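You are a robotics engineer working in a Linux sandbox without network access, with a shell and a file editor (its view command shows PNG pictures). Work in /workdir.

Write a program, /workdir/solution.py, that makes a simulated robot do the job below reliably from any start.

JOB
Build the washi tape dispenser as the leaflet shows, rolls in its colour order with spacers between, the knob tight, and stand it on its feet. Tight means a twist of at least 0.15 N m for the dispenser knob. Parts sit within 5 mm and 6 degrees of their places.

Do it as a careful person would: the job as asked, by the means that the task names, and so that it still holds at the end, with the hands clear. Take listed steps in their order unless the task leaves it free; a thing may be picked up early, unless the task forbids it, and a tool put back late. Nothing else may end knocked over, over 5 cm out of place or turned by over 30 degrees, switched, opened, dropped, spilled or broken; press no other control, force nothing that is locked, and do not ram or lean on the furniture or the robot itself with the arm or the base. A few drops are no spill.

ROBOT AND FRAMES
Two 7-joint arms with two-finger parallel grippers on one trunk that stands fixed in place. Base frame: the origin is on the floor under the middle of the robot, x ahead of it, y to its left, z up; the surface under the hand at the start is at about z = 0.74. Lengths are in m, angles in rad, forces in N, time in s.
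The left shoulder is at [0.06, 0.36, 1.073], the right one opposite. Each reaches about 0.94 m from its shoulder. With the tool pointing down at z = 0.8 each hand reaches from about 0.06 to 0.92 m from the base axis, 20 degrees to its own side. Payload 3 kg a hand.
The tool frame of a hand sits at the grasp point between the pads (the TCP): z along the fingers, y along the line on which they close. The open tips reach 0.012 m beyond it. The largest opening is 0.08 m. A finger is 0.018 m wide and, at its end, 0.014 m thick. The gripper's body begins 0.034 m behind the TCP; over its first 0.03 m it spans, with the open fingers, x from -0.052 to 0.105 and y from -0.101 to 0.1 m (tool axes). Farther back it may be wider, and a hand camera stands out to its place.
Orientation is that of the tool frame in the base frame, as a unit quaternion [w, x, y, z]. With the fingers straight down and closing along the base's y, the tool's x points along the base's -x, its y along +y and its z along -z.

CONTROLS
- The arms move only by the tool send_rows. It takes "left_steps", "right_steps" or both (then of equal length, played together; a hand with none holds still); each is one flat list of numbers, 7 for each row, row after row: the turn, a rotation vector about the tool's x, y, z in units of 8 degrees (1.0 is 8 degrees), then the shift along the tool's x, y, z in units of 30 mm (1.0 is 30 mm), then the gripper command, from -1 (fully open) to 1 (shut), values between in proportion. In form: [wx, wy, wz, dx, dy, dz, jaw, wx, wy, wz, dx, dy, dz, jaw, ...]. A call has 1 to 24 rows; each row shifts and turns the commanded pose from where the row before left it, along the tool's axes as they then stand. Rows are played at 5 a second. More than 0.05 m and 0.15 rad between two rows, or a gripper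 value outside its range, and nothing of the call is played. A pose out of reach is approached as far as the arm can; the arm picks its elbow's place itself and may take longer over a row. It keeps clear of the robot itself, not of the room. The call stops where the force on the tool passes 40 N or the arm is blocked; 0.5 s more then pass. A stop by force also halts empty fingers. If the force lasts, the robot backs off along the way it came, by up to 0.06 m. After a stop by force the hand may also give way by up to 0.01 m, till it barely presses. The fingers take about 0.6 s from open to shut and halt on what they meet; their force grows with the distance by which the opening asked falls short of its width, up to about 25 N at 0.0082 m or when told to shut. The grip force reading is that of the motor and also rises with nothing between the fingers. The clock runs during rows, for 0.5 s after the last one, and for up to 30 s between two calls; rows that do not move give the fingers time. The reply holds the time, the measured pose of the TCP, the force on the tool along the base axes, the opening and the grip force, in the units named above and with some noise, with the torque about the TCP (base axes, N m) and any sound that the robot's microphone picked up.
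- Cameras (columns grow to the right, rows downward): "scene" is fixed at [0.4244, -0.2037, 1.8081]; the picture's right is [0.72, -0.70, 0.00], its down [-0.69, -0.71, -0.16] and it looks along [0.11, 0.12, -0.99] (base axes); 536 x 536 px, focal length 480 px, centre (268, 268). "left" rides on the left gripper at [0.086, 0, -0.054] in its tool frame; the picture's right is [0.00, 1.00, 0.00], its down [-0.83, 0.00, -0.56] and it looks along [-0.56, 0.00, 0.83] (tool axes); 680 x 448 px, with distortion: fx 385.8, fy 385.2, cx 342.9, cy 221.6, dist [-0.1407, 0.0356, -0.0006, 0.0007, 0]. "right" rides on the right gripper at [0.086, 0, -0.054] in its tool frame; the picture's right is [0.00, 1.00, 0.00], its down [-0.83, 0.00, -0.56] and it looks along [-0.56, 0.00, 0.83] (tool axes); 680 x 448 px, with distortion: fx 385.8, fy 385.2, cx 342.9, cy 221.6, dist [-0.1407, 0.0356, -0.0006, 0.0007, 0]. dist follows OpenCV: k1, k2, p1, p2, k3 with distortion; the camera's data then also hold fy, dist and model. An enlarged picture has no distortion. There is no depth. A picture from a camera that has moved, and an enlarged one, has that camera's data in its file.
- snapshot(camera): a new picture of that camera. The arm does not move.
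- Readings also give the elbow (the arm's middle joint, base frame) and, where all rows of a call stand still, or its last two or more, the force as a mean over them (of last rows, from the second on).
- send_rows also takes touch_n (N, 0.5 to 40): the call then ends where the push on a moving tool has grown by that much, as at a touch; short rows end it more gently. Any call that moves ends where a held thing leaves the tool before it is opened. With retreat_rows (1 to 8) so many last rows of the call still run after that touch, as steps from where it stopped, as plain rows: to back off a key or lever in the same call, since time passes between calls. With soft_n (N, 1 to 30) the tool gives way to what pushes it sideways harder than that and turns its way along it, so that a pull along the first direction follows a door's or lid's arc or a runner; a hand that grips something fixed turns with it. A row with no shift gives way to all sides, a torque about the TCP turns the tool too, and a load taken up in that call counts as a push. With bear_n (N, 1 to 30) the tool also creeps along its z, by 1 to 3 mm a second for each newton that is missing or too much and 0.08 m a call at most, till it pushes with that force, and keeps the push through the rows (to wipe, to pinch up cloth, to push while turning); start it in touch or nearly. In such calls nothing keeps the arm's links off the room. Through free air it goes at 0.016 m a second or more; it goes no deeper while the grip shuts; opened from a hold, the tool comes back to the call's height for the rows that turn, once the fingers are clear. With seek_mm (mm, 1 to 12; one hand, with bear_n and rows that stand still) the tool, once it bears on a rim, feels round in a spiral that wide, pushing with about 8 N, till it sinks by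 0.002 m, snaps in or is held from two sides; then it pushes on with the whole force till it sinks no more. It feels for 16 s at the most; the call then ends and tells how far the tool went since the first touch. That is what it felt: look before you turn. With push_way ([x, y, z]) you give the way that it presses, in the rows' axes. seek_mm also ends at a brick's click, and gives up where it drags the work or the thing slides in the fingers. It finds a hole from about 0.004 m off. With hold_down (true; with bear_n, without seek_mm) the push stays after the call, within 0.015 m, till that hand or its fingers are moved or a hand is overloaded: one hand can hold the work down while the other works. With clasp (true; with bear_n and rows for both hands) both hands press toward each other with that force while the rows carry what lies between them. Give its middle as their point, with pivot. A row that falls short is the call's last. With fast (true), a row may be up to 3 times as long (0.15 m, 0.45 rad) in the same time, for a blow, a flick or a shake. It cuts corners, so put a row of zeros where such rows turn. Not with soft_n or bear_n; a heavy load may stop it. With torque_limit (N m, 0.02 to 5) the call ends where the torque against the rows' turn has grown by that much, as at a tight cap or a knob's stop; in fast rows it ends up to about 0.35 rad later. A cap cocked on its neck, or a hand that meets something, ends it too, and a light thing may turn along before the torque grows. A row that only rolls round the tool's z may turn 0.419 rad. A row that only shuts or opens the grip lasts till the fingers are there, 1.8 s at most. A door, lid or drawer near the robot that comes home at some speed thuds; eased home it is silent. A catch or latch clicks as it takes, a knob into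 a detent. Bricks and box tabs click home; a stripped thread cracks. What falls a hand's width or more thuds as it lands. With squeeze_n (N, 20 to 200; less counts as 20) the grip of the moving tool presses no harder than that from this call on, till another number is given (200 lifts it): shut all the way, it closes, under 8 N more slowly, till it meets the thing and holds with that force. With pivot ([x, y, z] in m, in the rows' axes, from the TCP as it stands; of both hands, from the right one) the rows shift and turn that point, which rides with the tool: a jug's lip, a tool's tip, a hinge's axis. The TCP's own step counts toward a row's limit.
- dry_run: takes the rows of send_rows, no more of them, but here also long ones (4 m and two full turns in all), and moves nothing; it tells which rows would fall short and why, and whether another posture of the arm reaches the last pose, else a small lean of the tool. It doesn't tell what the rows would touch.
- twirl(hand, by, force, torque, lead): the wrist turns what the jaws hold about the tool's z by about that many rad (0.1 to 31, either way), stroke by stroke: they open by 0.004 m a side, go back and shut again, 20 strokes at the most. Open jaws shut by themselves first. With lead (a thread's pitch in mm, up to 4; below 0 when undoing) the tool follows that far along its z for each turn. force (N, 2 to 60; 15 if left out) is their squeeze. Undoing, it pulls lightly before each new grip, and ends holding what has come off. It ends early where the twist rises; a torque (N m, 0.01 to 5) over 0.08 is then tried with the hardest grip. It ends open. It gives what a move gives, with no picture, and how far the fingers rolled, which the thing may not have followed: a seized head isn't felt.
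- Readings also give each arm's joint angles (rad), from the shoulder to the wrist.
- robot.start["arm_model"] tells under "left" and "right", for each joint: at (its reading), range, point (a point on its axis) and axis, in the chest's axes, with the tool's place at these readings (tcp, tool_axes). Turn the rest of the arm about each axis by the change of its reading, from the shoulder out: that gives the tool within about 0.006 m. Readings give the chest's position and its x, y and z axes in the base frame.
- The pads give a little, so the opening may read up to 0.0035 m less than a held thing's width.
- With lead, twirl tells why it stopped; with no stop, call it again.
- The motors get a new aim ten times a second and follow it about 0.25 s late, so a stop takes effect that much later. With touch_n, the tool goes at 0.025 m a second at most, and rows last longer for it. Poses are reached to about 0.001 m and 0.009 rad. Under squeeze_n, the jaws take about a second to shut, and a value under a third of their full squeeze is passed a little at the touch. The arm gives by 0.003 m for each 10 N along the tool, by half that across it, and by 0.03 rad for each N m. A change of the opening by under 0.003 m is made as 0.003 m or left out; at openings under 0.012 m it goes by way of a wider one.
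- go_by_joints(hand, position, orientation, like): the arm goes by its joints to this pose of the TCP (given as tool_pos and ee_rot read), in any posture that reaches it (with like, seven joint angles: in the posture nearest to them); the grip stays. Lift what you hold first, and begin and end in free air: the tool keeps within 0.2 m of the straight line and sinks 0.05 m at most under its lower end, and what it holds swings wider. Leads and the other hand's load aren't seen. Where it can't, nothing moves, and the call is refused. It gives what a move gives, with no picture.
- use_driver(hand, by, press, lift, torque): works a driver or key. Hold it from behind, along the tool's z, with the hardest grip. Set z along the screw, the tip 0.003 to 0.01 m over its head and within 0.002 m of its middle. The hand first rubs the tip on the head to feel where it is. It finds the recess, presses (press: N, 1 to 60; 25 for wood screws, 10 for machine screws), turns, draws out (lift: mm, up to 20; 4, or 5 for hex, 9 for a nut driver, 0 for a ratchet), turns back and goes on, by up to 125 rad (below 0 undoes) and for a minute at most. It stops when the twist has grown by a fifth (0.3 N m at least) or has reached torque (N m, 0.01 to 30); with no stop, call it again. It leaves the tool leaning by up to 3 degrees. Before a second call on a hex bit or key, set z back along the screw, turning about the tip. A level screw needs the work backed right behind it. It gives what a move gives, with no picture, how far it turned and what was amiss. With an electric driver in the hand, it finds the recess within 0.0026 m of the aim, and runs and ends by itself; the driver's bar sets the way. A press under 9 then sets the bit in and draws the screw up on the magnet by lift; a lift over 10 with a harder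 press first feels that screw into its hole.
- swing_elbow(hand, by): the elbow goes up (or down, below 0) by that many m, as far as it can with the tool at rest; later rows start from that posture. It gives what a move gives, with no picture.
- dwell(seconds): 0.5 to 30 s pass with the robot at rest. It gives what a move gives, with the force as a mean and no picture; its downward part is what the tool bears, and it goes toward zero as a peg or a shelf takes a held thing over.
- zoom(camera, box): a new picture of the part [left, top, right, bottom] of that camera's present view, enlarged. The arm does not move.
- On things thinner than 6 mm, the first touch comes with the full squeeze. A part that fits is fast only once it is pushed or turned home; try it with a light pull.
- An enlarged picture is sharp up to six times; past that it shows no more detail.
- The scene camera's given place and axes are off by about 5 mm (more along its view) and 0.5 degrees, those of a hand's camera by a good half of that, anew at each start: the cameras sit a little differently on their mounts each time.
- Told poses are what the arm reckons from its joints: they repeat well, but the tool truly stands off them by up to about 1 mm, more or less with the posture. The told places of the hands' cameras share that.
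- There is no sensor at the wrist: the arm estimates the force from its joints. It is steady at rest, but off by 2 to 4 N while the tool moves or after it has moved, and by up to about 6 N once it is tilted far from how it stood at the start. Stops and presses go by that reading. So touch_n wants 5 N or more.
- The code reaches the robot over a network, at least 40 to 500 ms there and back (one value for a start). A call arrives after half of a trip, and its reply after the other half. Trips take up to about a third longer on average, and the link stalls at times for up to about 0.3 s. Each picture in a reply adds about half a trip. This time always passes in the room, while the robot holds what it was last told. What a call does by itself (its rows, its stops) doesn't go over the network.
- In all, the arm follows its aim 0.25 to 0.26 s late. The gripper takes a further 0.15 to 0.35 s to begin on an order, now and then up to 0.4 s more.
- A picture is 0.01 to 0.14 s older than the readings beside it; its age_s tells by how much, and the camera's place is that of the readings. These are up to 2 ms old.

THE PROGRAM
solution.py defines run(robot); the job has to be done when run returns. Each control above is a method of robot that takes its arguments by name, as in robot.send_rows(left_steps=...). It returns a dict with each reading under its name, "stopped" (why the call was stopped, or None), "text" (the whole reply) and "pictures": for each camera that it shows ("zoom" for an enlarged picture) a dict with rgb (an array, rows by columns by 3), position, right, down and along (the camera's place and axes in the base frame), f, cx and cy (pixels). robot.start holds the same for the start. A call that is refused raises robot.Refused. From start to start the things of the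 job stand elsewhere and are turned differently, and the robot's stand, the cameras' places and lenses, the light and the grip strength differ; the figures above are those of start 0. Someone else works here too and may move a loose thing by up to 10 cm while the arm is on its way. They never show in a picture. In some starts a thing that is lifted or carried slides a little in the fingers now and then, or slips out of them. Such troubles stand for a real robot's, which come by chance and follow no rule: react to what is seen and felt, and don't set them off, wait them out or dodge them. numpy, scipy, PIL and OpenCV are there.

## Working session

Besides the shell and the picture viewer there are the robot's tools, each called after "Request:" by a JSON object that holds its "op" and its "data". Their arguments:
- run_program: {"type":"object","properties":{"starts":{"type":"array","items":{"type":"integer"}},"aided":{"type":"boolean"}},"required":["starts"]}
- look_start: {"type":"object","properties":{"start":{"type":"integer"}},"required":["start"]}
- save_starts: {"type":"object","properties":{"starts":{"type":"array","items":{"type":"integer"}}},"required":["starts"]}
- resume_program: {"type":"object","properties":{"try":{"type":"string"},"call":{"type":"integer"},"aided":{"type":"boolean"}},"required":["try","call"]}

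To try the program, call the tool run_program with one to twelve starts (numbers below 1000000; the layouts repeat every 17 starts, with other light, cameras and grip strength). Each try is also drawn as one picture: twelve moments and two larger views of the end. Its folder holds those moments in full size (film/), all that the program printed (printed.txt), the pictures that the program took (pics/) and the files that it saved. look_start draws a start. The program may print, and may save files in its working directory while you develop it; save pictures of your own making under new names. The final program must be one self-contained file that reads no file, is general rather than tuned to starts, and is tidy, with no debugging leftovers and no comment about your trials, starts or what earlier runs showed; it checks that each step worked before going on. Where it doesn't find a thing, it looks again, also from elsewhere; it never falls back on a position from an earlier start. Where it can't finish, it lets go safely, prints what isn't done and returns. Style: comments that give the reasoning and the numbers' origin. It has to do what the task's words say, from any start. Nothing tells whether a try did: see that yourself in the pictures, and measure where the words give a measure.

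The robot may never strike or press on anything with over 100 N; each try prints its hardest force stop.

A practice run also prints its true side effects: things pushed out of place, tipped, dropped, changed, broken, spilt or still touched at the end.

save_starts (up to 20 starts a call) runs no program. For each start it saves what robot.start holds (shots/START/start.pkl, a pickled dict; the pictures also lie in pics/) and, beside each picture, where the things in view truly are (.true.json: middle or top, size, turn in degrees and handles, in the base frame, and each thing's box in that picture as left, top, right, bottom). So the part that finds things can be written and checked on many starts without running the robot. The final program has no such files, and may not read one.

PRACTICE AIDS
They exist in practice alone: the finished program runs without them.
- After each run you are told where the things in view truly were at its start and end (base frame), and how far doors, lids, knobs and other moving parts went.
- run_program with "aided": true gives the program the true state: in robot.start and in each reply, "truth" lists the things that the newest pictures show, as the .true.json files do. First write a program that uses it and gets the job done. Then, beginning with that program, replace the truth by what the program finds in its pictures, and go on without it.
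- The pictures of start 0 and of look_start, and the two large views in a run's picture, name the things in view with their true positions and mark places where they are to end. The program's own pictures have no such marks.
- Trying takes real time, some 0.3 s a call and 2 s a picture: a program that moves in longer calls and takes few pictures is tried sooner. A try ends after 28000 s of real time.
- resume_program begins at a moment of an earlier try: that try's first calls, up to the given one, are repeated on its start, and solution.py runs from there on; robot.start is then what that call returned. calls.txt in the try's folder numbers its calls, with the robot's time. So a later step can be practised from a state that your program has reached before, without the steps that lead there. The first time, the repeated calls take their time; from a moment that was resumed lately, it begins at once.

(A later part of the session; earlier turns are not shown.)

```bash
cd /workdir && cat src/c_vision.py
```

```text
# ------------------------------------------------------------------------------------ vision

GOOD_FIT = 0.65  # the right place has 0.8 to 1 of an outline on edges, a wrong one about half


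class View:
    """One picture, with the poses of tool and camera. blockers are what stands in its way,
    as pairs of solids and their pose."""

    def __init__(self, picture, tool, mount, gains, blockers):
        self.picture, self.tool, self.blockers = picture, tool, list(blockers)
        self.camera = tool @ mount
        self.eye = self.camera[:3, 3]
        image = cv2.GaussianBlur((picture["rgb"] * gains).astype(np.float32), (0, 0), 0.8)
        self.extent = np.array(image.shape[1::-1])
        self.hsv = cv2.cvtColor(image, cv2.COLOR_RGB2HSV)
        # Shadows change brightness alone, so for edges it counts less than colour.
        self.image = image - 0.6 * image.mean(2, keepdims=True)
        self.maps = {}

    def pixels(self, points):
        return project(self.picture, self.camera, points)

    def pixel_size(self, point):
        return np.linalg.norm(point - self.eye) / self.picture["f"]

    def inside(self, pixels):
        return ((pixels > 2) & (pixels < self.extent - 3)).all(-1)

    def shows(self, points):
        shown = self.inside(self.pixels(points))
        for solids, pose in self.blockers:
            back = inverse(pose)
            shown &= ~hidden(apply(back, points), apply(back, self.eye), solids, MM)
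        return shown

    def read(self, values, pixels):
        """A map's values at these pixels, zero outside the picture."""
        column, row = np.moveaxis(np.clip(pixels + 0.5, 0, self.extent - 1).astype(int), -1, 0)
        return values[row, column] * self.inside(pixels)

    def colour(self, name):
        if name not in self.maps:
            hue, width, least, most = COLOURS[name]
            h, s, v = np.moveaxis(self.hsv, -1, 0)
            self.maps[name] = ((abs((h - hue + 180) % 360 - 180) <= width) & (s >= least)
                               & (s <= most) & (v > (90 if name == "white" else 20)))
        return self.maps[name]

    def orientation(self, blur):
        """Edge directions as complex numbers of twice the angle, near 1 in size on any clear
        edge, so that neither the light nor the background's colour decides a match."""
        if blur not in self.maps:
            slope = slopes(self.image, blur)
            self.maps[blur] = (slope ** 2).sum(-1) / ((abs(slope) ** 2).sum(-1) + 150)
        return self.maps[blur]

    def border(self, colour, blur):
        """The direction in which a colour ends, as complex numbers."""
        if (colour, blur) not in self.maps:
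            self.maps[colour, blur] = -slopes(self.colour(colour).astype(np.float32), blur)
        return self.maps[colour, blur]

    def outline(self, shape, pose, sure=False):
        """The shape's edge points that are in sight, their outward normals in the picture as
        complex numbers, and the share of the whole outline that they make up."""
        points, *vectors = shape.edges(pose, self.eye, sure)
        keep = self.shows(points)
        points = points[keep]
        along, outward = ((self.pixels(points + 0.1 * MM * vector[keep]) - self.pixels(points))
                          @ [1, 1j] for vector in vectors)
        normals = 1j * along / (abs(along) + 1e-12)
        normals *= np.where((outward * normals.conj()).real < 0, -1, 1)
        return points, normals, keep.sum() / max(len(keep), 1)

    def colour_share(self, shape, pose, shifts=np.zeros((1, 1, 3))):
        hits = [self.read(self.colour(colour), self.pixels(points[self.shows(points)] + shifts))
                for colour, points in shape.paint(pose, self.eye)]
        hits = np.hstack(hits) if hits else np.zeros((len(shifts), 0))
        return hits.mean(1) if hits.shape[1] > 3 else np.ones(len(shifts))

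    def scores(self, shape, pose, shifts, step):
        """How well edges and colour match for each shift of the pose, at a grain of step m."""
        points, normals, seen = self.outline(shape, pose)
        if seen < 0.25 or not len(shifts):
            return np.zeros(len(shifts))
        blur = max(1, round(0.45 * step / self.pixel_size(points.mean(0))))
        pixels = self.pixels(points + shifts[:, None])
        match = self.read(self.orientation(blur), pixels) * normals.conj() ** 2
        if shape.colour:
            match += self.read(self.border(shape.colour, blur), pixels) * normals.conj()
        # Rare directions weigh more, so that a rod's short ends count as much as its sides.
        weights = 1 / ((normals[:, None] * normals.conj()).real ** 2).sum(1)
        return (match.real @ weights / weights.sum() * min(1, seen + 0.3)
                + 0.4 * self.colour_share(shape, pose, shifts[:, None]))

    def nearest_edges(self, points, normals, window):
        """Offsets (pixels) along the normals to the strongest edges, and which ones are clear."""
        steps = np.arange(-window - 1, window + 1.01, 0.5)
        profile = 0
        for aside in (-1.5j, 0, 1.5j):
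            line = (self.pixels(points) @ [1, 1j])[:, None] + (steps + aside) * normals[:, None]
            profile = profile + cv2.remap(self.image, np.float32(line.real), np.float32(line.imag),
                                          cv2.INTER_CUBIC) / 3
        slope = np.linalg.norm(profile[:, 2:] - profile[:, :-2], axis=2)
        best = slope[:, 1:-1].argmax(1) + 1
        before, peak, after = (slope[np.arange(len(best)), best + k] for k in (-1, 0, 1))
        between = 0.5 * (before - after) / np.minimum(before - 2 * peak + after, -1e-6)
        clear = (peak > 2) & (peak >= before) & (peak >= after)
        return steps[best + 1] + 0.5 * np.clip(between, -1, 1), clear

    def quality(self, shape, pose):
        """Share of the visible outline that lies on edges; zero unless the colour is right."""
        points, normals, seen = self.outline(shape, pose, sure=True)
        if seen < 0.35 or len(points) < 12 or self.colour_share(shape, pose)[0] < 0.5:
            return 0.0
        # With this blur an edge counts up to about 0.7 mm away, the rings' play on the axle.
        blur = max(1, round(0.3 * MM / self.pixel_size(points.mean(0))))
        found = self.read(self.orientation(blur), self.pixels(points)) * normals.conj() ** 2
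        matched = found.real > np.maximum(0.7 * abs(found), 0.1)
        # Long straight edges match even where the thing has slid along them, so the direction
        # that fits worst counts for half.
        weights = (normals * np.exp(1j * np.arange(12) * 15 * DEG)[:, None]).real ** 2
        worst = ((weights @ matched + 1.5 * matched.mean()) / (weights.sum(1) + 2)).min()
        return (matched.mean() + worst) / 2


def slopes(image, blur):
    """Gradients as complex numbers, scaled so that a step reads as its height."""
    image = cv2.GaussianBlur(image, (0, 0), blur)
    return (cv2.Sobel(image, -1, 1, 0) + 1j * cv2.Sobel(image, -1, 0, 1)) * (2.5 * blur / 8)


def project(lens, camera, points):
    local = (np.asarray(points) - camera[:3, 3]) @ camera[:3, :3]
    depth = np.maximum(local[..., 2], 1e-3)
    # The distortion formula folds back far outside the picture.
    x, y = np.clip(local[..., 0] / depth, -1.5, 1.5), np.clip(local[..., 1] / depth, -1.5, 1.5)
    if "dist" in lens:
        k1, k2, p1, p2, k3 = lens["dist"]
        r2 = x * x + y * y
        radial = 1 + r2 * (k1 + r2 * (k2 + r2 * k3))
        x, y = (x * radial + 2 * p1 * x * y + p2 * (r2 + 2 * x * x),
                y * radial + 2 * p2 * x * y + p1 * (r2 + 2 * y * y))
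    return np.stack([lens["f"] * x + lens["cx"], lens.get("fy", lens["f"]) * y + lens["cy"]], -1)


def lattice(reach, step):
    """All points of a grid with this step, out to reach on each axis."""
    counts = 2 * np.ceil(np.divide(reach, step)).astype(int) + 1
    axes = [np.linspace(-end, end, count) for end, count in zip(reach, counts)]
    return np.array(list(itertools.product(*axes)))


def strides(shape, pose, basis, step):
    """The shifts and turns about the basis frame that move the shape by about one step."""
    points = apply(inverse(basis) @ pose, shape.cloud) ** 2
    levers = np.sqrt((points.sum(1, keepdims=True) - points).max(0))
    return np.r_[step, step, step, 1.3 * step / levers]


def search(view, shape, pose, basis, reach, step):
    """The best pose on a grid of shifts and turns about the basis frame."""
    shifts = lattice(reach[:3], step) @ basis[:3, :3].T
    best, best_score = pose, -np.inf
    for turn in lattice(reach[3:], strides(shape, pose, basis, step)[3:]):
        trial = turned(pose, basis[:3, 3], basis[:3, :3] @ turn)
        # The small cost of a turn settles ties in favour of the expected pose.
        scores = view.scores(shape, trial, shifts, step) - 0.002 * np.linalg.norm(turn)
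        if scores.max() > best_score:
            best, best_score = frame(shifts[scores.argmax()]) @ trial, scores.max()
    return best


def refine(view, shape, pose, expected, basis, spread):
    """Least squares on sub-pixel edges near a pose. spread tells for each shift and turn about
    the basis frame how far the thing may plausibly be from the expected pose; zero holds it."""
    free = np.flatnonzero(spread)
    spread = np.asarray(spread)[free]

    def moved(units):
        six = np.zeros(6)
        six[free] = units * spread
        return basis @ nudge(six) @ inverse(basis)

    units = offset(basis, pose @ inverse(expected) @ basis)[free] / spread
    for window in (1.2 * MM, 0.8 * MM, 0.55 * MM):
        points, normals, _ = view.outline(shape, moved(units) @ expected)
        if len(points) < 12:
            break
        size = view.pixel_size(points.mean(0))
        offsets, clear = view.nearest_edges(points, normals, max(2.0, window / size))
        resting = apply(inverse(moved(units)), points)
        flow = [view.pixels(apply(moved(units + 0.01 * e), resting)) - view.pixels(points)
                for e in np.eye(len(free))]
        rates = (np.array(flow) @ [1, 1j] * normals.conj()).real.T[clear] * size / 0.01
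        gaps, change = offsets[clear] * size, np.zeros(len(free))
        # Errors of neighbouring points go together: an outline is worth about 20 independent
        # points, each good to 0.15 mm. Beyond twice its spread, the expectation loses weight.
        worth = 20 / max(len(gaps), 20) / (0.15 * MM) ** 2
        trust = np.eye(len(free)) / (1 + units @ units / 4)
        for _ in range(6):
            weights = worth / (1 + ((gaps - rates @ change) / (0.3 * window)) ** 2)
            change = np.linalg.solve(rates.T * weights @ rates + trust,
                                     rates.T * weights @ gaps - trust @ units)
        units += change
    return moved(units) @ expected


def locate(view, shape, expected, reaches, spread, basis=None):
    """Fits a shape where it is expected and, coarse to fine, within each of the reaches until
    one fit is beyond doubt. Returns the best pose and the quality of its fit.

    reaches and spread refer to the basis frame, by default the base axes at the shape's middle.
    """
    basis = frame(apply(expected, shape.middle)) if basis is None else basis
    finest = max(MM, 1.5 * view.pixel_size(apply(expected, shape.middle)))

    def judged(pose, bonus):
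        pose = refine(view, shape, pose, expected, basis, spread)
        quality = view.quality(shape, pose)
        return quality + view.scores(shape, pose, np.zeros((1, 3)), finest)[0] + bonus, quality, pose

    fits = [judged(expected, 0.05)]
    for reach in reaches:
        pose = search(view, shape, expected, basis, reach, 3 * finest)
        near = np.minimum(reach, strides(shape, expected, basis, 3 * finest))
        for _ in range(2):
            centre = frame(apply(pose @ inverse(expected), basis[:3, 3]), basis[:3, :3])
            pose = search(view, shape, pose, centre, near, finest)
        fits.append(judged(pose, 0))
        _, quality, pose = max(fits, key=lambda fit: fit[0])
        if quality > GOOD_FIT + 0.15:
            break
    return pose, quality


def locate_resting(view, shape, pose, reach=10 * MM, turn=8 * DEG, rise=0.4 * MM):
    """Fits a thing that stands level, at about the given height."""
    if shape.round and abs(pose[2, 2]) > 0.9:
        turn = 0
    reaches = [[reach, reach, 0, 0, 0, angle] for angle in sorted({min(turn, 25 * DEG), turn})]
    return locate(view, shape, pose, reaches, [5 * MM, 5 * MM, rise, 0, 0, min(turn, 5 * DEG)])


def peaks(shifts, scores, count):
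    """The indices of the best scores whose shifts lie at least 20 mm apart."""
    left, found = np.argsort(-scores, kind="stable"), []
    while len(left) and len(found) < count:
        found.append(left[0])
        left = left[np.linalg.norm(shifts[left] - shifts[left[0]], axis=1) > 20 * MM]
    return found


def find(view, shape, pose, radius, count=4):
    """All good fits of a resting thing within a radius of the pose, turned any way, best first."""
    step, cell = 3 * MM, 45 * MM
    middle = apply(pose, shape.middle)
    shifts = lattice([radius, radius, 0], step)
    shifts = shifts[view.inside(view.pixels(middle + shifts))]
    scores = np.zeros(len(shifts))
    if shape.core is not None:
        core = apply(pose, shape.core) if abs(pose[2, 2]) > 0.9 else middle[None]
        scores = view.read(view.colour(shape.colour), view.pixels(core + shifts[:, None])).mean(1)
        shifts, scores = shifts[scores > 0.6], scores[scores > 0.6]
    if abs(pose[2, 2]) > 0.9 and shape.coaxial:
        # Round solids look the same however they are turned, but not from wherever they are seen.
        rounds = Shape(shape.coaxial, shape.covers)
        cells = np.round(shifts / cell) * cell
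        for centre in np.unique(cells, axis=0):
            here = (cells == centre).all(1)
            scores[here] = view.scores(rounds, frame(centre) @ pose, shifts[here] - centre, step)
    fits = []
    for index in peaks(shifts, scores, count):
        fit, quality = locate_resting(view, shape, frame(shifts[index]) @ pose, 12 * MM, np.pi, 0)
        whole = view.inside(view.pixels(apply(fit, shape.cloud))).mean() > 0.9
        new = all(span(fit[:3, 3], other[:3, 3]) > 0.02 for other, _ in fits)
        if quality > GOOD_FIT and whole and new:
            fits.append((fit, quality))
    return sorted(fits, key=lambda fit: -fit[1])


def locate_tilted(view, shape, pose):
    """Fits a thing that may lean any way. Its distance only shows in its size, so is less exact."""
    angles = np.array([15, 15, 8 * (not shape.round)]) * DEG
    return locate(view, shape, pose, [np.r_[8 * MM, 8 * MM, 8 * MM, angles]],
                  np.r_[8 * MM, 8 * MM, 8 * MM, angles / 2], pose @ frame(shape.middle))


def tumbles(shape, tilts, step):
    """Yields the orientations that have one of these tilts (deg), about a step apart."""
    stride = strides(shape, frame(), frame(shape.middle), step)[3:]
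    yaws = [0] if shape.round else np.arange(0, 2 * np.pi, stride[2])
    for tilt in np.array(tilts) * DEG:
        count = 1 + int(2 * np.pi * np.sin(tilt) / stride[:2].min())
        for way, yaw in itertools.product(np.arange(count) * 2 * np.pi / count, yaws):
            yield rotation_by(level(way) * tilt) @ rotation_by(UP * yaw)


def fallen_poses(view, shape, centre, radius, tilts):
    """Rough poses, best first, for a thing whose lowest point is about as high as the centre."""
    step, size = 4 * MM, int(45 * MM / view.pixel_size(centre)) + 1
    coloured = cv2.blur(np.float32(view.colour(shape.colour)), (size, size)) > 0.08
    shifts = lattice([radius, radius, 0], step)
    best, poses = np.zeros(len(shifts)), np.zeros((len(shifts), 4, 4))
    for axes in tumbles(shape, tilts, step):
        middle = centre - UP * ((shape.cloud - shape.middle) @ axes[2]).min()
        pose, scores = frame(middle - axes @ shape.middle, axes), np.zeros(len(shifts))
        likely = np.flatnonzero(view.read(coloured, view.pixels(middle + shifts)))
        likely = likely[view.colour_share(shape, pose, shifts[likely, None]) > 0.6]
        scores[likely] = view.scores(shape, pose, shifts[likely], step)
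        poses[scores > best], best = pose, np.maximum(best, scores)
    return [frame(shifts[k]) @ poses[k] for k in peaks(shifts, best, 12) if best[k] > 0]


def find_tray(view, middle):
    """The pose of a tray, given the middle of the parts that lie on it, or None."""
    pose = upright([middle[0], middle[1], TABLE])
    pose = search(view, TRAY, pose, pose, [0.07, 0.07, 0, 0, 0, 45 * DEG], 7 * MM)
    pose = search(view, TRAY, pose, pose, [9 * MM, 9 * MM, 0, 0, 0, 3 * DEG], 3 * MM)
    # Of the score, 0.4 comes from having no colour to match.
    return pose if view.scores(TRAY, pose, np.zeros((1, 3)), 3 * MM)[0] > 0.7 else None
```

```bash
cd /workdir && cat src/d_arm.py src/z_dev.py
```

```text
# -------------------------------------------------------------------------------------- arms

ROW_TURN, ROW_SHIFT, FULL_OPENING = 8 * DEG, 0.03, 0.08  # units of send_rows
FINGERTIP = 12 * MM  # beyond the grasp point
CLEAR = TABLE + 0.19  # grasp point in transit: a held roll passes 40 mm over the axle's stud
STRIDE, PAUSE = 0.035, np.zeros(6)  # the longest row, and one that stands still
TOUCH = 10.0  # N; the force estimate is off by up to 6 N


def picture_axes(picture):
    """The camera's axes, made exactly square again after their rounding."""
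    axes = np.array([picture["right"], picture["down"], picture["along"]]).T
    return Rotation.from_matrix(axes).as_matrix()


class Arm:
    """One arm with its gripper and camera. tool is the measured pose, aim the commanded one."""

    def __init__(self, robot, side):
        self.robot, self.side = robot, side
        self.outward = 1 if side == "left" else -1
        model = robot.start["arm_model"][side]
        self.shoulder = np.add(robot.start["chest position"], model["point"][0])
        self.note(robot.start)
        self.aim, self.gap = self.tool.copy(), FULL_OPENING
        self.lens = robot.start["pictures"][side]
        self.told_mount = inverse(self.tool) @ frame(self.lens["position"], picture_axes(self.lens))
        self.mount = self.told_mount
        # The near-white tablecloth fills the brighter part of the picture above the fingers.
        pixels = self.lens["rgb"][:300].reshape(-1, 3).astype(float)
        brightness = pixels.sum(1)
        self.gains = 200 / np.median(pixels[brightness >= np.percentile(brightness, 70)], axis=0)
        self.first_view = self.view(self.lens)
        self.part, self.held = None, None  # what the fingers hold, and its pose in the tool frame

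    def note(self, reply):
        w, x, y, z = reply[self.side + "_ee_rot"]
        axes = Rotation.from_quat([x, y, z, w]).as_matrix()
        self.tool = frame(reply[self.side + "_tool_pos"], axes)
        self.opening = reply[self.side + "_opening"]
        self.push = reply[self.side + "_ft_force"][2]
        self.wrist = reply[self.side + "_joint angles"][6]

    # Reach

    def azimuth(self, point):
        return bearing(point - self.shoulder)

    def spare_reach(self, tool):
        """By how much the wrist stays within the stretched arm (lengths from arm_model)."""
        flange = tool[:3, 3] - 0.207 * tool[:3, 2] - self.shoulder
        along = flange @ tool[:3, 2]
        return 0.719 - np.hypot(along, np.linalg.norm(flange - along * tool[:3, 2]) - 0.088)

    def twist(self, tool):
        """The heading against the line from the shoulder. It is about the angle of the last
        joint, whose range is -209 to 119 deg."""
        twist = wrap(heading_of(tool) - self.azimuth(tool[:3, 3])) * self.outward
        return wrap(twist + 45 * DEG) - 45 * DEG

    def spin_to(self, goal):
        """The turn about the vertical on the way to a goal; the short way round might lead
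        through the wrist's stop."""
        twist = self.wrist + wrap(self.twist(self.aim) - self.wrist)
        swing = wrap(self.azimuth(goal[:3, 3]) - self.azimuth(self.aim[:3, 3]))
        return swing + (self.twist(goal) - twist) * self.outward

    def can_take(self, tool):
        return self.spare_reach(tool) > 4 * MM and -195 * DEG < self.twist(tool) < 116 * DEG

    def leaning(self, point, heading):
        """The tool pointing down at a point, leaning outward no more than the reach demands."""
        outward = level(self.azimuth(point))
        for lean in np.arange(0, 26) * DEG:
            tool = frame(point, rotation_by(np.cross(outward, UP) * lean) @ pointing_down(heading))
            if self.spare_reach(tool) > 14 * MM:
                break
        return tool

    def looking_at(self, point, distance, heading, roll=0.0):
        """The tool pose that puts a point in the middle of the picture."""
        axes = pointing_down(heading, roll=roll)
        return frame(point - axes @ apply(self.mount, [0, 0, distance]), axes)

    # Motion

    @staticmethod
    def rows(start, goal, step, spin=0.0):
        """Rows along a straight line, of which spin is a turn about the vertical."""
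        shift = goal[:3, 3] - start[:3, 3]
        tilt = rotation_vector(start[:3, :3].T @ rotation_by(-UP * spin) @ goal[:3, :3])
        count = max(np.linalg.norm(shift) / step, (abs(spin) + np.linalg.norm(tilt)) / 0.14, 1)
        poses = [frame(start[:3, 3] + shift * share,
                       rotation_by(UP * spin * share) @ start[:3, :3] @ rotation_by(tilt * share))
                 for share in np.linspace(0, 1, int(np.ceil(count)) + 1)]
        return [offset(a, b) for a, b in zip(poses, poses[1:])]

    def play(self, rows, **options):
        """Plays rows of shifts (m) and turns (rad). Returns whether nothing stopped them."""
        jaw = 1 - 2 * self.gap / FULL_OPENING
        for first in range(0, len(rows), 24):
            batch = rows[first:first + 24]
            steps = [float(value) for row in batch
                     for value in (*row[3:] / ROW_TURN, *row[:3] / ROW_SHIFT, jaw)]
            reply = self.robot.send_rows(**{self.side + "_steps": steps}, **options)
            self.note(reply)
            if reply["stopped"] or "out of reach" in reply["text"]:
                on_line = "row's line" in reply["text"]
                self.aim = self.as_far_as_got(batch) if on_line else self.tool.copy()
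                return False
            for row in batch:
                self.aim = self.aim @ nudge(row)
        return True

    def as_far_as_got(self, rows):
        """The pose on the rows' way that is nearest to the tool; a touch leaves the aim there."""
        start, way = self.aim, []
        for row in rows:
            way += [start @ nudge(row * share) for share in np.linspace(0, 1, 20)]
            start = way[-1]
        return min(way, key=lambda pose: discrepancy(pose, self.tool))

    def move(self, *poses, step=STRIDE, **options):
        """Goes through the poses in straight lines. Returns whether nothing stopped it."""
        rows = []
        for start, goal in zip((self.aim, *poses), poses):
            # The arm lags by a row, so it would cut a corner without a pause.
            rows += [PAUSE] * bool(rows) + self.rows(start, goal, step)
        return self.play(rows, **options)

    def travel(self, goal):
        """Up to a clear height, across and down to the goal."""
        start, end = (raised(pose, max(0, self.clear_height() - pose[2, 3]))
                      for pose in (self.aim, goal))
        rows = self.rows(start, end, STRIDE, self.spin_to(goal))
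        if start[2, 3] > self.aim[2, 3]:
            rows = self.rows(self.aim, start, STRIDE) + [PAUSE] + rows
        if end[2, 3] > goal[2, 3]:
            rows += [PAUSE] + self.rows(end, goal, STRIDE)
        if not self.play(rows):
            raise Retry("the arm was stopped on its way")
        # Rows are relative, so errors in the aim would add up. What the tool is off by in free
        # air is such an error, plus about 0.5 mm of friction in the joints.
        if discrepancy(self.tool, goal) > 4 * MM:
            self.aim = self.tool.copy()
            self.move(goal)
        else:
            self.aim = self.aim @ nudge(offset(self.aim, self.tool) / 2)

    def clear_height(self):
        """The height at which the hand and what it holds pass 20 mm over the axle's stud."""
        overhang = apply(self.held, self.part.shape.cloud)[:, 2].max() if self.part else 0
        return max(CLEAR, TABLE + AXLE_HEIGHT + 0.02 + overhang)

    def rise(self):
        if self.aim[2, 3] < self.clear_height():
            self.move(raised(self.aim, self.clear_height() - self.aim[2, 3]), step=0.02)

    def feel(self, goal, step=4 * MM):
        """Moves slowly and stops at a touch. Returns whether the goal was reached."""
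        return self.move(goal, step=step, touch_n=TOUCH)

    def correct(self, goal, point, tolerance):
        """Takes out the arm's lag of up to 1 mm at a point that rides with the tool. Small steps
        overshoot as the joints break loose, so each one takes out only a share."""
        for share in (0.7, 0.5, 0.5, 0.3, 0.3, 0.3):
            error = point - apply(self.tool @ inverse(goal), point)
            if np.hypot(*error[:2]) < tolerance:
                break
            self.move(frame(error * share) @ self.aim)

    def open(self, gap):
        self.gap, self.part = min(gap, FULL_OPENING), None
        self.play([PAUSE])

    def close(self, width, force=20):
        """Shuts the fingers. Returns whether they met something of about this width."""
        self.gap = 0.0
        self.play([PAUSE], squeeze_n=force)
        return self.grips(width)

    def grips(self, width):
        return -4 * MM < self.opening - width < 2.5 * MM  # the pads give by up to 3.5 mm

    # Camera

    def fingers(self):
        """Both fingers with their poses in the tool frame: blocks that widen toward the hand."""
        half = self.opening / 2 / MM
        finger = Solid([(half, -34), (half + 60, -34), (half + 15, 12), (half, 12)], -12, 12)
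        return [([finger], frame(rotation=np.array([[0, 0, side], [side, 0, 0], [0, 1, 0]])))
                for side in (1, -1)]

    def view(self, picture):
        # The camera's told axes have more digits than the tool's quaternion.
        tool = frame(self.tool[:3, 3], picture_axes(picture) @ self.told_mount[:3, :3].T)
        blockers = [(solids, tool @ pose) for solids, pose in self.fingers()]
        return View(picture, tool, self.mount, self.gains, blockers)

    def look(self, points=None, margin=15 * MM):
        """A picture, enlarged on the given points if that gains detail."""
        if points is not None:
            camera = self.tool @ self.mount
            pixels = project(self.lens, camera, points)
            extent = np.array(self.lens["rgb"].shape[1::-1])
            border = margin * self.lens["f"] / np.linalg.norm(points.mean(0) - camera[:3, 3])
            low, high = np.clip([pixels.min(0) - border, pixels.max(0) + border], 0, extent)
            size = max(*(high - low) / extent, 0.25) * extent
            if size[0] < 0.9 * extent[0]:
                corner = np.clip((low + high - size) / 2, 0, extent - size)
                box = [int(value) for value in (*corner, *corner + size)]
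                return self.view(self.robot.zoom(camera=self.side, box=box)["pictures"]["zoom"])
        return self.view(self.robot.snapshot(camera=self.side)["pictures"][self.side])

    def calibrate(self, sightings, middles):
        """Finds the camera's true mount from rings seen from several sides, and returns the
        error that is left. Each sighting holds a ring's index, the tool's pose and the ring's
        middle in the camera's frame. middles are the rings' rough places, at their known heights.
        """
        def residuals(values):
            mount = self.told_mount @ nudge(values[:6] * MM)
            places = middles + values[6:].reshape(-1, 2) @ np.eye(2, 3) * MM
            errors = []
            for index, tool, seen in sightings:
                expected = apply(inverse(tool @ mount), places[index])
                # Only the direction of a sighting is exact, to about 0.2 mm.
                errors += list((expected - seen * expected[2] / seen[2])[:2] / (0.2 * MM))
            return np.r_[errors, values[:6] / [3, 3, 3, 5, 5, 5]]  # off by 3 mm and 5 mrad

        values = np.zeros(6 + 2 * len(middles))
        for loss in ("soft_l1", "cauchy"):
            values = least_squares(residuals, values, loss=loss, f_scale=2.0).x
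        self.mount = self.told_mount @ nudge(values[:6] * MM)
        return np.median(abs(residuals(values)[:-6])) * 0.2 * MM




# ======== development hooks (not part of the final program)
import pickle as _pickle, sys as _sys, time as _time
np.set_printoptions(precision=4, suppress=True, linewidth=200)
class _Recorder:
    """Logs every call; the first calls may come from an earlier log."""
    def __init__(self, robot, replay=None, upto=0):
        self._robot, self._old, self._upto, self.n = robot, replay, upto, 0
        self._file = open("rec.pkl", "wb") if robot is not None else None
        self.Refused = robot.Refused if robot is not None else KeyError
        self.start = self._unpack(replay[0][2]) if replay else robot.start
        self._save("start", {}, self.start); self.truth = {}; self._note(self.start); self.clock = 0
    def _unpack(self, r):
        r = dict(r); r["pictures"] = {k: dict(p, rgb=cv2.imdecode(p["rgb"], 1)) for k, p in r.get("pictures", {}).items()}; return r
    def _save(self, name, kw, r):
        if self._file:
            r = dict(r); r["pictures"] = {k: dict(p, rgb=cv2.imencode(".png", p["rgb"])[1]) for k, p in (r.get("pictures") or {}).items()}
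            _pickle.dump((name, kw, r), self._file); self._file.flush()
    def _note(self, r):
        if r.get("truth"): self.truth = r["truth"]
        self.clock = r.get("clock", getattr(self, "clock", 0))
    def __getattr__(self, name):
        def call(**kw):
            self.n += 1
            if self._old and self.n <= self._upto:
                if self.n >= len(self._old) or self._old[self.n][0] != name and {name, self._old[self.n][0]} != {"zoom", "snapshot"}:
                    raise SystemExit(f"replay ends or diverges at {self.n}: {name}")
                r = self._unpack(self._old[self.n][2])
                if r["pictures"]:
                    p = list(r["pictures"].values())[0]; r["pictures"] = {"zoom" if name == "zoom" else kw["camera"]: p}
            else:
                r = getattr(self._robot, name)(**kw)
            self._save(name, kw, r); self._note(r)
            extra = [l for l in r["text"].split("\n") if not l.startswith(("left_", "right_", "chest", "clock", "stops so far")) and "joints allow" not in l]
            if name == "send_rows" and extra: print("   !", self.n, extra)
            return r
        return call
def _load(path):
    out = []
    with open(path, "rb") as f:
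        while True:
            try: out.append(_pickle.load(f))
            except EOFError: return out
_R = [None]; _FITS = []; _T0 = _time.time()
def _true(point):
    t = min(_R[0].truth, key=lambda t: np.linalg.norm(np.array(t["centre"]) - point), default=None)
    return "" if t is None else f"true {t['name']} d={((point - t['centre']) * 1e3).round(1)} yaw {t['yaw']} tilt {t['tilt']}"
def _wrap(cls, name, after):
    f = getattr(cls, name)
    def g(self, *a, **k):
        r = f(self, *a, **k); print(f"[{_R[0].n} t={_R[0].clock:.0f} w={_time.time()-_T0:.0f}] {name}", after(self, r, *a)); return r
    setattr(cls, name, g)
def _pp(T): return f"{(T[:3, 3] * 1e3).round(1)} yaw {np.degrees(bearing(T[:3, 0])):.1f} tilt {np.degrees(tilt_of(T)):.1f}"
_wrap(Arm, "calibrate", lambda s, r, a, b: f"{s.side} n={len(a)} res {r*1e3:.3f} mount {(s.mount[:3,3]*1e3).round(2)} {(rotation_vector(s.told_mount[:3,:3].T@s.mount[:3,:3])*1e3).round(1)}")
_wrap(Arm, "close", lambda s, r, *a: f"{s.side} {r} {s.opening} F {s.push}")
_wrap(Arm, "correct", lambda s, r, g, p, t: f"err {((apply(s.tool @ inverse(g), p) - p) * 1e3).round(2)}")
_wrap(Job, "survey", lambda s, r: f"site {s.site} front {s.front:.3f} trays {[_pp(t) for t in s.trays.values()]} missing {[p.name for p in s.parts if p.pose is None]}")
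_wrap(Job, "plan_grasp", lambda s, r, a, p: f"{p.name} {_pp(p.pose)} heading {np.degrees(r[0]):.0f} {r[1:]}")
_wrap(Job, "see_axle", lambda s, r, *a: f"{r} {_pp(s.axle)} {_true(apply(s.axle, [-.0125, -.002, .068]))}")
_wrap(Job, "measure_held", lambda s, r, a, *v: f"{(apply(a.held, a.part.grip) * 1e3).round(1)} axis {np.degrees(a.held[:2, 2]).round(1)} {_true(apply(r.tool @ a.held, a.part.shape.middle))}")
_wrap(Job, "close_up", lambda s, r, *a: _pp(r))
_wrap(Job, "lower", lambda s, r, a, *x: f"left {r*1e3:.1f} F {a.push}")
_wrap(Job, "is_seated", lambda s, r, a, p: f"{p.name} {r} ======")
_wrap(Job, "stroke", lambda s, r, a, *x: f"{x} {r} q7 {a.wrist} {_pp(s.axle)} {_true(apply(s.axle, [0, 0, .137]))}")
_wrap(Job, "is_standing", lambda s, r, *x: f"{r}")
_locate = locate
def locate(view, shape, pose, *a, **k):
    fit, q = _locate(view, shape, pose, *a, **k)
    caller = _sys._getframe(1); caller = caller.f_back if caller.f_code.co_name == "locate_resting" else caller
    if _R[0]._robot is None: _FITS.append((_R[0].n, caller.f_code.co_name, view, shape, fit, list(view.blockers)))
    if caller.f_code.co_name not in ("find", "calibrate"):
        print(f"      fit {caller.f_code.co_name} q={q:.2f} c={view.colour_share(shape, fit)[0]:.2f} moved {((apply(fit, shape.middle) - apply(pose, shape.middle)) * 1e3).round(1)}")
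    return fit, q
_fit = Job.fit
SKIP_RINGS = False; ATTEMPTS = 4
Job.fit = lambda s, p: None if SKIP_RINGS and p.is_ring else _fit(s, p)
_run = run
REPLAY = None
def run(robot):
    _R[0] = _Recorder(robot, *((_load(f"/workdir/runs/{REPLAY[0]}/rec.pkl"), REPLAY[1]) if REPLAY else ()))
    import builtins
    log = open("log.txt", "w"); _print = builtins.print
    def p(*a, **k):
        _print(*a, **k, file=log); log.flush()
        if not str(a[0]).startswith(("[", " ")): _print(f"[{_R[0].n} t={_R[0].clock:.0f}]", *a)
    globals()["print"] = p
    print("wall", _time.strftime("%H:%M:%S"))
    _run(_R[0])
    print("end wall", _time.strftime("%H:%M:%S"))
```

```bash
cd /workdir && sed -n 1,400p src/e_job.py
```

```text
# --------------------------------------------------------------------------------------- job

ATTEMPTS = 8  # at each step
KNOB_WIDTH = 30 * MM
SIDE_TOP = 125 * MM  # over the table, where the tightened knob rests


class Part:
    """A loose part. seat (in the axle's frame), grip and width are in mm."""

    def __init__(self, name, shape, seat, grip, width, tray, perch):
        self.name, self.shape, self.seat = name, shape, frame(np.array(seat) * MM)
        self.grip, self.width = np.array(grip) * MM, width * MM
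        self.tray, self.perch = tray, perch  # whose tray it starts on, how high over the table
        self.pose = None  # where it was last seen lying
        self.lost_at = None

    @property
    def is_ring(self):
        return self.shape not in (RAIL, SIDE, KNOB)

    @property
    def resting_shape(self):
        return RAIL_IN_BLOCK if self.shape is RAIL else self.shape


def leaflet_steps():
    """The parts in the order in which they go on. Grip points keep the fingertips 1.5 to 5.5 mm
    above a part's underside, except on the thin spacers, which lie on pedestals."""
    parts = []
    for index, colour in enumerate(COLOUR_ORDER):
        if index:
            parts.append(Part(f"spacer {index}", SPACER, (0, 0, 6 + 18 * index), (0, 0, 7.5), 49.5,
                              "right", PEDESTAL))
        parts.append(Part(f"{colour} roll", ROLLS[colour], (0, 0, 9 + 18 * index), (0, 0, 17.5),
                          43.4, "left", TRAY_FLOOR))
    return parts + [Part("rail", RAIL, (*RAIL_HOLE, 1), (0, 0, 108), 13, "left", 8 * MM),
                    Part("side", SIDE, (0, 0, 116), (-9, -2, 13.5), 56, "right", PEDESTAL),
                    Part("knob", KNOB, (0, 0, 131), (0, 0, 15), 30, "left", TRAY_FLOOR)]


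def box_distance(points, low, high):
    return np.linalg.norm(np.maximum(np.maximum(low - points, points - high), 0), axis=1).min()


def clearances(tool, gap, obstacles):
    """Least distances from the obstacle points to the open fingers and to the gripper's body."""
    points = apply(inverse(tool), obstacles) / MM
    points[:, 1] = abs(points[:, 1])
    half = gap / 2 / MM
    fingers = min(box_distance(points, [-11, half, -6], [11, half + 15, 12]),
                  box_distance(points, [-13, half, -34], [13, half + 35, -6]))
    return fingers * MM, box_distance(points, [-52, 0, -250], [105, 101, -34]) * MM


class Job:
    def __init__(self, robot):
        self.left, self.right = Arm(robot, "left"), Arm(robot, "right")
        self.arms = (self.left, self.right)
        self.parts, self.fitted = leaflet_steps(), []
        self.trays = {}  # pose of each arm's tray
        self.stands = []  # pedestals and the rail's block: tray, shape, pose on the tray
        self.site = (self.left.tool[:3, 3] + self.right.tool[:3, 3]) / 2  # where to build
        self.front = None  # how near to the robot the table surely comes
        self.axle = None  # the axle's pose as last seen
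        self.tray_drawn = False
        self.todo = [("find the parts", self.survey),
                     ("set the axle between the trays", self.place_axle),
                     *((f"fit the {p.name}", functools.partial(self.fit, p)) for p in self.parts),
                     ("tighten the knob", self.tighten),
                     ("stand the dispenser on its feet", self.stand)]

    def build(self):
        attempts = 0
        while self.todo:
            name, step = self.todo[0]
            try:
                step()
                self.todo, attempts = self.todo[1:], 0
            except Retry as trouble:
                attempts += 1
                if attempts == ATTEMPTS:
                    raise Failure(str(trouble)) from trouble
                print(f"Trying again to {name}: {trouble}.")
                self.withdraw()

    def withdraw(self):
        """Raises both hands. They keep a loose part, and let go of anything else."""
        for arm in self.arms:
            if arm.gap == 0 and arm.part is None:
                arm.open(arm.opening + 0.014)
            arm.rise()

    def finish(self):
        """Leaves both hands empty and well away from the work."""
        self.withdraw()
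        for arm in self.arms:
            with contextlib.suppress(Retry):
                if arm.part is not None:
                    self.put_back(arm)
                self.park(arm)

    # Sharing the table between the arms

    def park(self, arm):
        """Raises the arm over the outer half of its tray, out of the other one's way."""
        if (arm.tool[1, 3] - self.site[1]) * arm.outward < 0.33 or arm.tool[2, 3] < CLEAR - 0.01:
            place = np.array([self.site[0] - 0.03, self.site[1] + 0.35 * arm.outward, CLEAR + 0.02])
            arm.travel(arm.leaning(place, arm.azimuth(place)))

    def other(self, arm):
        return self.right if arm is self.left else self.left

    def use(self, arm):
        self.park(self.other(arm))
        return arm

    def arm_for(self, point):
        """The arm on whose side of the site a point lies, unless only the other reaches it."""
        return self.use(min(self.arms, key=lambda arm: 0.1 * (self.site - point)[1] * arm.outward
                            + max(span(point, arm.shoulder), 0.76)))

    # What lies where

    def ground(self, point):
        """Height of the table or the tray's floor under a point."""
        inside = any(abs(apply(inverse(tray), point)[:2]).max() < TRAY_HALF
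                     for tray in self.trays.values())
        return TABLE + TRAY_FLOOR * inside

    def loose(self, but=None):
        return [part for part in self.parts
                if part is not but and part not in self.fitted and part.pose is not None]

    def things(self, but):
        """The shapes and poses of what stands on the table and the trays."""
        things = [(part.shape, part.pose) for part in self.loose(but)]
        things += [(shape, self.trays[tray] @ pose) for tray, shape, pose in self.stands]
        if self.axle is not None:
            things += [(AXLE, self.axle)] + [(p.shape, self.axle @ p.seat) for p in self.fitted]
        return things

    def obstacles(self, but):
        things = self.things(but) + [(TRAY_RIM, tray) for tray in self.trays.values()]
        return np.vstack([apply(pose, shape.cloud) for shape, pose in things])

    def seated(self, but=None):
        """The solids of the fitted parts, in the axle's frame."""
        return [solid for part in self.fitted if part.shape is not but
                for solid in shifted(part.shape.solids, part.seat[:3, 3])]

    def dispenser(self):
        """The axle's shape with what is on it. The spacers hardly show against the cloth."""
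        if not self.fitted:
            return AXLE
        spacers = [solid for solid in self.seated() if solid.colour == SPACER.colour]
        return Shape(AXLE.solids + self.seated(but=SPACER), spacers)

    def survey(self):
        """Calibrates each camera on the rings of its arm's tray, and notes what lies there."""
        middles = [self.find_rings(arm) for arm in self.arms]
        self.site, self.stands = np.mean(middles, axis=0), []
        for arm, middle in zip(self.arms, middles):
            self.calibrate(self.use(arm), middle)
            self.survey_tray(arm, middle)
        corners = lattice([TRAY_HALF, TRAY_HALF, 0], TRAY_HALF)
        self.front = np.mean([apply(tray, corners)[:, 0].min() for tray in self.trays.values()])
        self.site = self.choose_site()

    def own_parts(self, arm, rings_only=False):
        return [part for part in self.parts
                if part.tray == arm.side and (part.is_ring or not rings_only)]

    def spot_parts(self, view, parts, centre, radius):
        """Notes the poses of the parts that the view shows on their perches, and returns these."""
        for shape in dict.fromkeys(part.resting_shape for part in parts):
            alike = [part for part in parts if part.resting_shape is shape]
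            guess = upright([centre[0], centre[1], TABLE + alike[0].perch])
            poses = [pose for pose, _ in find(view, shape, guess, radius, 3 + len(alike))]
            # Of like parts the one nearest to the site is taken first.
            poses = sorted(poses[:len(alike)], key=lambda pose: span(pose[:3, 3], self.site))
            for part, pose in itertools.zip_longest(alike, poses):
                part.pose = pose
        return [part for part in parts if part.pose is not None]

    def find_rings(self, arm):
        """The middle of the rings on an arm's tray, from the start picture or from further ones."""
        def views():
            yield arm.first_view
            for x, y in ((0.68, 0.3), (0.55, 0.3), (0.8, 0.3), (0.68, 0.5), (0.68, 0.1)):
                self.use(arm).travel(arm.looking_at(np.array([x, y * arm.outward, TABLE]), 0.45, 0))
                yield arm.look()

        for view in views():
            centre = apply(view.camera, [0, 0, 0.4])
            rings = self.spot_parts(view, self.own_parts(arm, rings_only=True), centre, 0.4)
            if len(rings) >= 2:
                return np.mean([ring.pose[:3, 3] for ring in rings], axis=0)
        raise Failure(f"the {arm.side} tray was not found")

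    def overviews(self, arm, middle):
        """Aimed beyond the middle of the rings, these views take in the tray's far row as well."""
        for distance in (0.4, 0.46, 0.34):
            arm.travel(arm.looking_at(middle + [0.05, 0, 0], distance, 0))
            yield arm.look()

    def calibrate(self, arm, middle):
        """Turning the hand shows the camera's offset across the tool, rolling it the offset along
        the tool, and a near view tells its offset from its angle."""
        for view in self.overviews(arm, middle):
            rings = self.spot_parts(view, self.own_parts(arm, rings_only=True), middle, 0.2)
            if len(rings) >= 4:
                break
        else:
            raise Retry(f"too few rings show on the {arm.side} tray")
        middles = np.array([apply(ring.pose, ring.shape.middle) for ring in rings])
        centre = middles.mean(0)
        poses = [arm.looking_at(centre, 0.3, arm.azimuth(centre) + turn * DEG, roll * DEG)
                 for turn, roll in ((80, 0), (15, 22), (-15, -22), (-80, 0))]
        # The near view is taken over the nearest rings, well away from the upright rail.
        nearest = middles[middles[:, 0] < middles[:, 0].min() + 0.05].mean(0)
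        poses.append(arm.looking_at(nearest + [0.025, 0, 0], 0.18, 0))
        views = [view]
        for pose in poses:
            arm.travel(pose)
            views.append(arm.look())
        sightings = []
        for view, (index, ring) in itertools.product(views, enumerate(rings)):
            fit, quality = locate_resting(view, ring.shape, ring.pose, 14 * MM, rise=3 * MM)
            if quality > GOOD_FIT and view.outline(ring.shape, fit)[2] > 0.95:
                seen = apply(inverse(view.camera) @ fit, ring.shape.middle)
                sightings.append((index, view.tool, seen))
        if len(sightings) < 10 or arm.calibrate(sightings, middles) > 0.6 * MM:
            raise Retry(f"the {arm.side} camera could not be calibrated")

    def survey_tray(self, arm, middle):
        parts, tray = self.own_parts(arm), None
        for view in self.overviews(arm, middle):
            found = self.spot_parts(view, parts, middle, 0.2)
            if len(found) >= 3:
                tray = find_tray(view, np.mean([part.pose[:3, 3] for part in found], axis=0))
            if tray is not None and len(found) == len(parts):
                break
        if tray is None:
            raise Retry(f"the {arm.side} tray's rim does not show")
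        self.trays[arm.side] = tray
        for part in found:
            if part.shape in STANDS:
                place = inverse(tray) @ standing(part.pose)
                self.stands.append((arm.side, STANDS[part.shape], place))

    def tray_distance(self, points):
        return np.min([np.linalg.norm(np.maximum(abs(apply(inverse(tray), points)[..., :2])
                                                 - TRAY_HALF, 0), axis=-1)
                       for tray in self.trays.values()], axis=0)

    def choose_site(self):
        """A place between the trays that both hands reach upright, well back from the edge."""
        middle = np.mean([tray[:3, 3] for tray in self.trays.values()], axis=0)
        places = middle + lattice([0.1, 0.06, 0], 5 * MM)
        reach = np.max([np.linalg.norm((places - arm.shoulder)[:, :2], axis=1)
                        for arm in self.arms], axis=0)
        depth = places[:, 0] - self.front
        # The base plate reaches 65 mm from the axle.
        cost = (np.maximum(reach, 0.72) + 0.2 * abs(depth - 0.14)
                + 0.2 * abs(places[:, 1] - middle[1]) + 5 * np.maximum(0.075 - depth, 0)
                + 5 * np.maximum(0.085 - self.tray_distance(places), 0))
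        return places[cost.argmin()]

    # Looking again

    def lookouts(self, around):
        """Yields views from above: of a place, of its surroundings, then of the whole table."""
        near = around + np.array([(0, 0, 0), (-0.12, 0, 0), (0.12, 0, 0), (0, 0.2, 0), (0, -0.2, 0)])
        wide = self.site + [0.03, 0, 0] + lattice([0.15, 0.5, 0], 0.25)
        for spot in [*near, *sorted(wide, key=lambda spot: span(spot, around))]:
            spot = np.array([spot[0], spot[1], TABLE])
            arm = self.arm_for(spot)
            pose = arm.looking_at(spot, 0.34, arm.azimuth(spot))
            if arm.can_take(pose):
                arm.travel(pose)
                yield arm.look(), spot

    def spot(self, view, part, centre, radius):
        """The pose of a part that has been moved or has fallen, or None. It may lie on the
        ground, lean on something or have caught on top of the axle."""
        shape, top = part.shape, self.axle[:3, 3] + UP * 0.105
        # Propped on a 12 mm rim or on another part, a ring leans by up to 30 deg; it hangs on the
        # axle's neck at 40 deg. The rail lies or leans in its block. The fit takes up 15 deg more.
        tilts = (0, 13, 26) if part.is_ring else (0, 7, 14, 21, 90) if shape is RAIL else (0,)
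        guesses = fallen_poses(view, shape, np.r_[centre[:2], TABLE + 2 * MM], radius, tilts)
        if span(top, centre) < radius and shape is not RAIL:
            guesses += fallen_poses(view, shape, top, 0.04, (0, 20, 40) if part.is_ring else (0,))[:2]
        view.blockers += [(other.solids, pose) for other, pose in self.things(but=part)]
        taken = [other.pose[:3, 3] for other in self.loose(but=part)]
        best, best_quality = None, GOOD_FIT + 0.1  # with so much freedom, wrong fits do better too
        for guess in guesses:
            if best_quality < 0.92 and view.outline(shape, guess)[2] > 0.5:
                pose, quality = self.fit_fallen(view, shape, guess)
                if quality > best_quality and all(span(pose[:3, 3], t) > 12 * MM for t in taken):
                    best, best_quality = pose, quality
        return best

    def fit_fallen(self, view, shape, guess):
        """Takes the part to lie flat if that fits nearly as well as leaning does."""
        def lowered(pose, height):  # along the line of sight, which keeps its place in the picture
            sight = apply(pose, shape.middle) - view.eye
            return frame(-height * sight / sight[2]) @ pose

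        pose, quality = locate_tilted(view, shape, guess)
        gap = min(point[2] - self.ground(point) for point in apply(pose, shape.cloud))
        if shape is not RAIL and gap < 0.03:
            flat = turned(pose, apply(pose, shape.middle), turn_onto(pose[:3, 2], UP))
            flat = lowered(flat, flat[2, 3] - self.ground(flat[:3, 3]))
            flat, flat_quality = locate_resting(view, shape, flat, 3 * MM, rise=0)
            if flat_quality > quality - 0.04:
                return flat, flat_quality
        return lowered(pose, gap if gap < 4 * MM else 0), quality

    def hunt(self, part):
        around = self.trays[part.tray][:3, 3] if part.lost_at is None else part.lost_at
        for view, spot in self.lookouts(around):
            part.pose = self.spot(view, part, spot, 0.22)
            if part.pose is not None:
                return
        raise Failure(f"the {part.name} was not found")

    def lose(self, part, place, why):
        part.pose, part.lost_at = None, place.copy()
        raise Retry(why)

    def see_axle(self, view, reach=8 * MM):
        """Measures the axle in a view, also if it has been moved. Returns whether it was seen."""
        shape = self.dispenser()
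        pose, quality = locate_resting(view, shape, self.axle, reach, 25 * DEG)
        if quality < GOOD_FIT:
            return False
        self.axle = standing(pose)
        return True

    def hunt_axle(self):
        shape = self.dispenser()
        for view, spot in self.lookouts(self.site if self.axle is None else self.axle[:3, 3]):
            fits = find(view, shape, upright(spot), 0.2)
            if fits:
                self.axle = standing(fits[0][0])
                return
        raise Failure("the axle was not found standing")

    def inspect_axle(self, arm, heading):
        """Measures the axle from close above; if it is not there, finds it and starts over."""
        over = self.axle[:3, 3] + UP * 0.2 + 0.01 * level(heading)
        arm.travel(arm.leaning(over, heading))
        if not self.see_axle(arm.look(), 14 * MM):
            self.hunt_axle()
            raise Retry("the axle has moved")

    # Picking up and putting down

    def grasp_pose(self, arm, part, heading, lift=0.0):
        tool = arm.leaning(apply(part.pose, part.grip) + UP * lift, heading)
        # On bare ground the fingertips stay 1 mm clear of it.
        corners = apply(tool, lattice([9 * MM, part.width / 2 + 0.02, 0], 1) + UP * FINGERTIP)
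        return raised(tool, max(0, self.ground(tool[:3, 3]) + MM - corners[:, 2].min()))

    def plan_grasp(self, arm, part):
        """The heading, extra height and opening that leave the hand most room."""
        azimuth = arm.azimuth(part.pose[:3, 3])
        if part.shape is SIDE:  # only its foot and the edge opposite are parallel
            headings = [(bearing(part.pose[:3, 0]), 0), (bearing(-part.pose[:3, 0]), 4 * MM)]
        else:
            headings = [(azimuth + turn, abs(turn) * MM) for turn in np.arange(-110, 111, 10) * DEG]
        obstacles, options = self.obstacles(but=part), []
        lifts = (0, 5 * MM) if part.shape.solids[0].high > 10 * MM else (0,)
        for (heading, cost), lift, play in itertools.product(headings, lifts, (16 * MM, 8 * MM)):
            tool = self.grasp_pose(arm, part, heading, lift)
            if arm.can_take(tool):
                fingers, body = clearances(tool, part.width + play, obstacles)
                room = 2 * min(fingers, 3 * MM) + 0.7 * min(body, 15 * MM) + 0.2 * play
                sideways = abs(tool[2, 1]) * 0.05  # one pad higher than the other
                options.append((room - cost - 0.5 * lift - sideways, heading, lift, part.width + play))
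        if not options:
            raise Failure(f"the {part.name} is out of reach")
        return max(options)[1:]

    def fetch(self, part):
        """Picks the part up and returns the arm that holds it."""
        for _ in range(6):
            if part.pose is None:
                self.hunt(part)
            arm = self.arm_for(part.pose[:3, 3])
            if part.shape is SIDE:
                self.draw_tray(arm, part)
            heading, lift, arm.gap = self.plan_grasp(arm, part)
            arm.travel(raised(self.grasp_pose(arm, part, heading, lift), 0.06))
            view, expected = arm.look(), part.pose
            part.pose, quality = locate_resting(view, part.resting_shape, expected, 12 * MM, rise=MM)
            if quality < GOOD_FIT:
                part.lost_at = expected[:3, 3]
                part.pose = self.spot(view, part, expected[:3, 3], 0.12)
```

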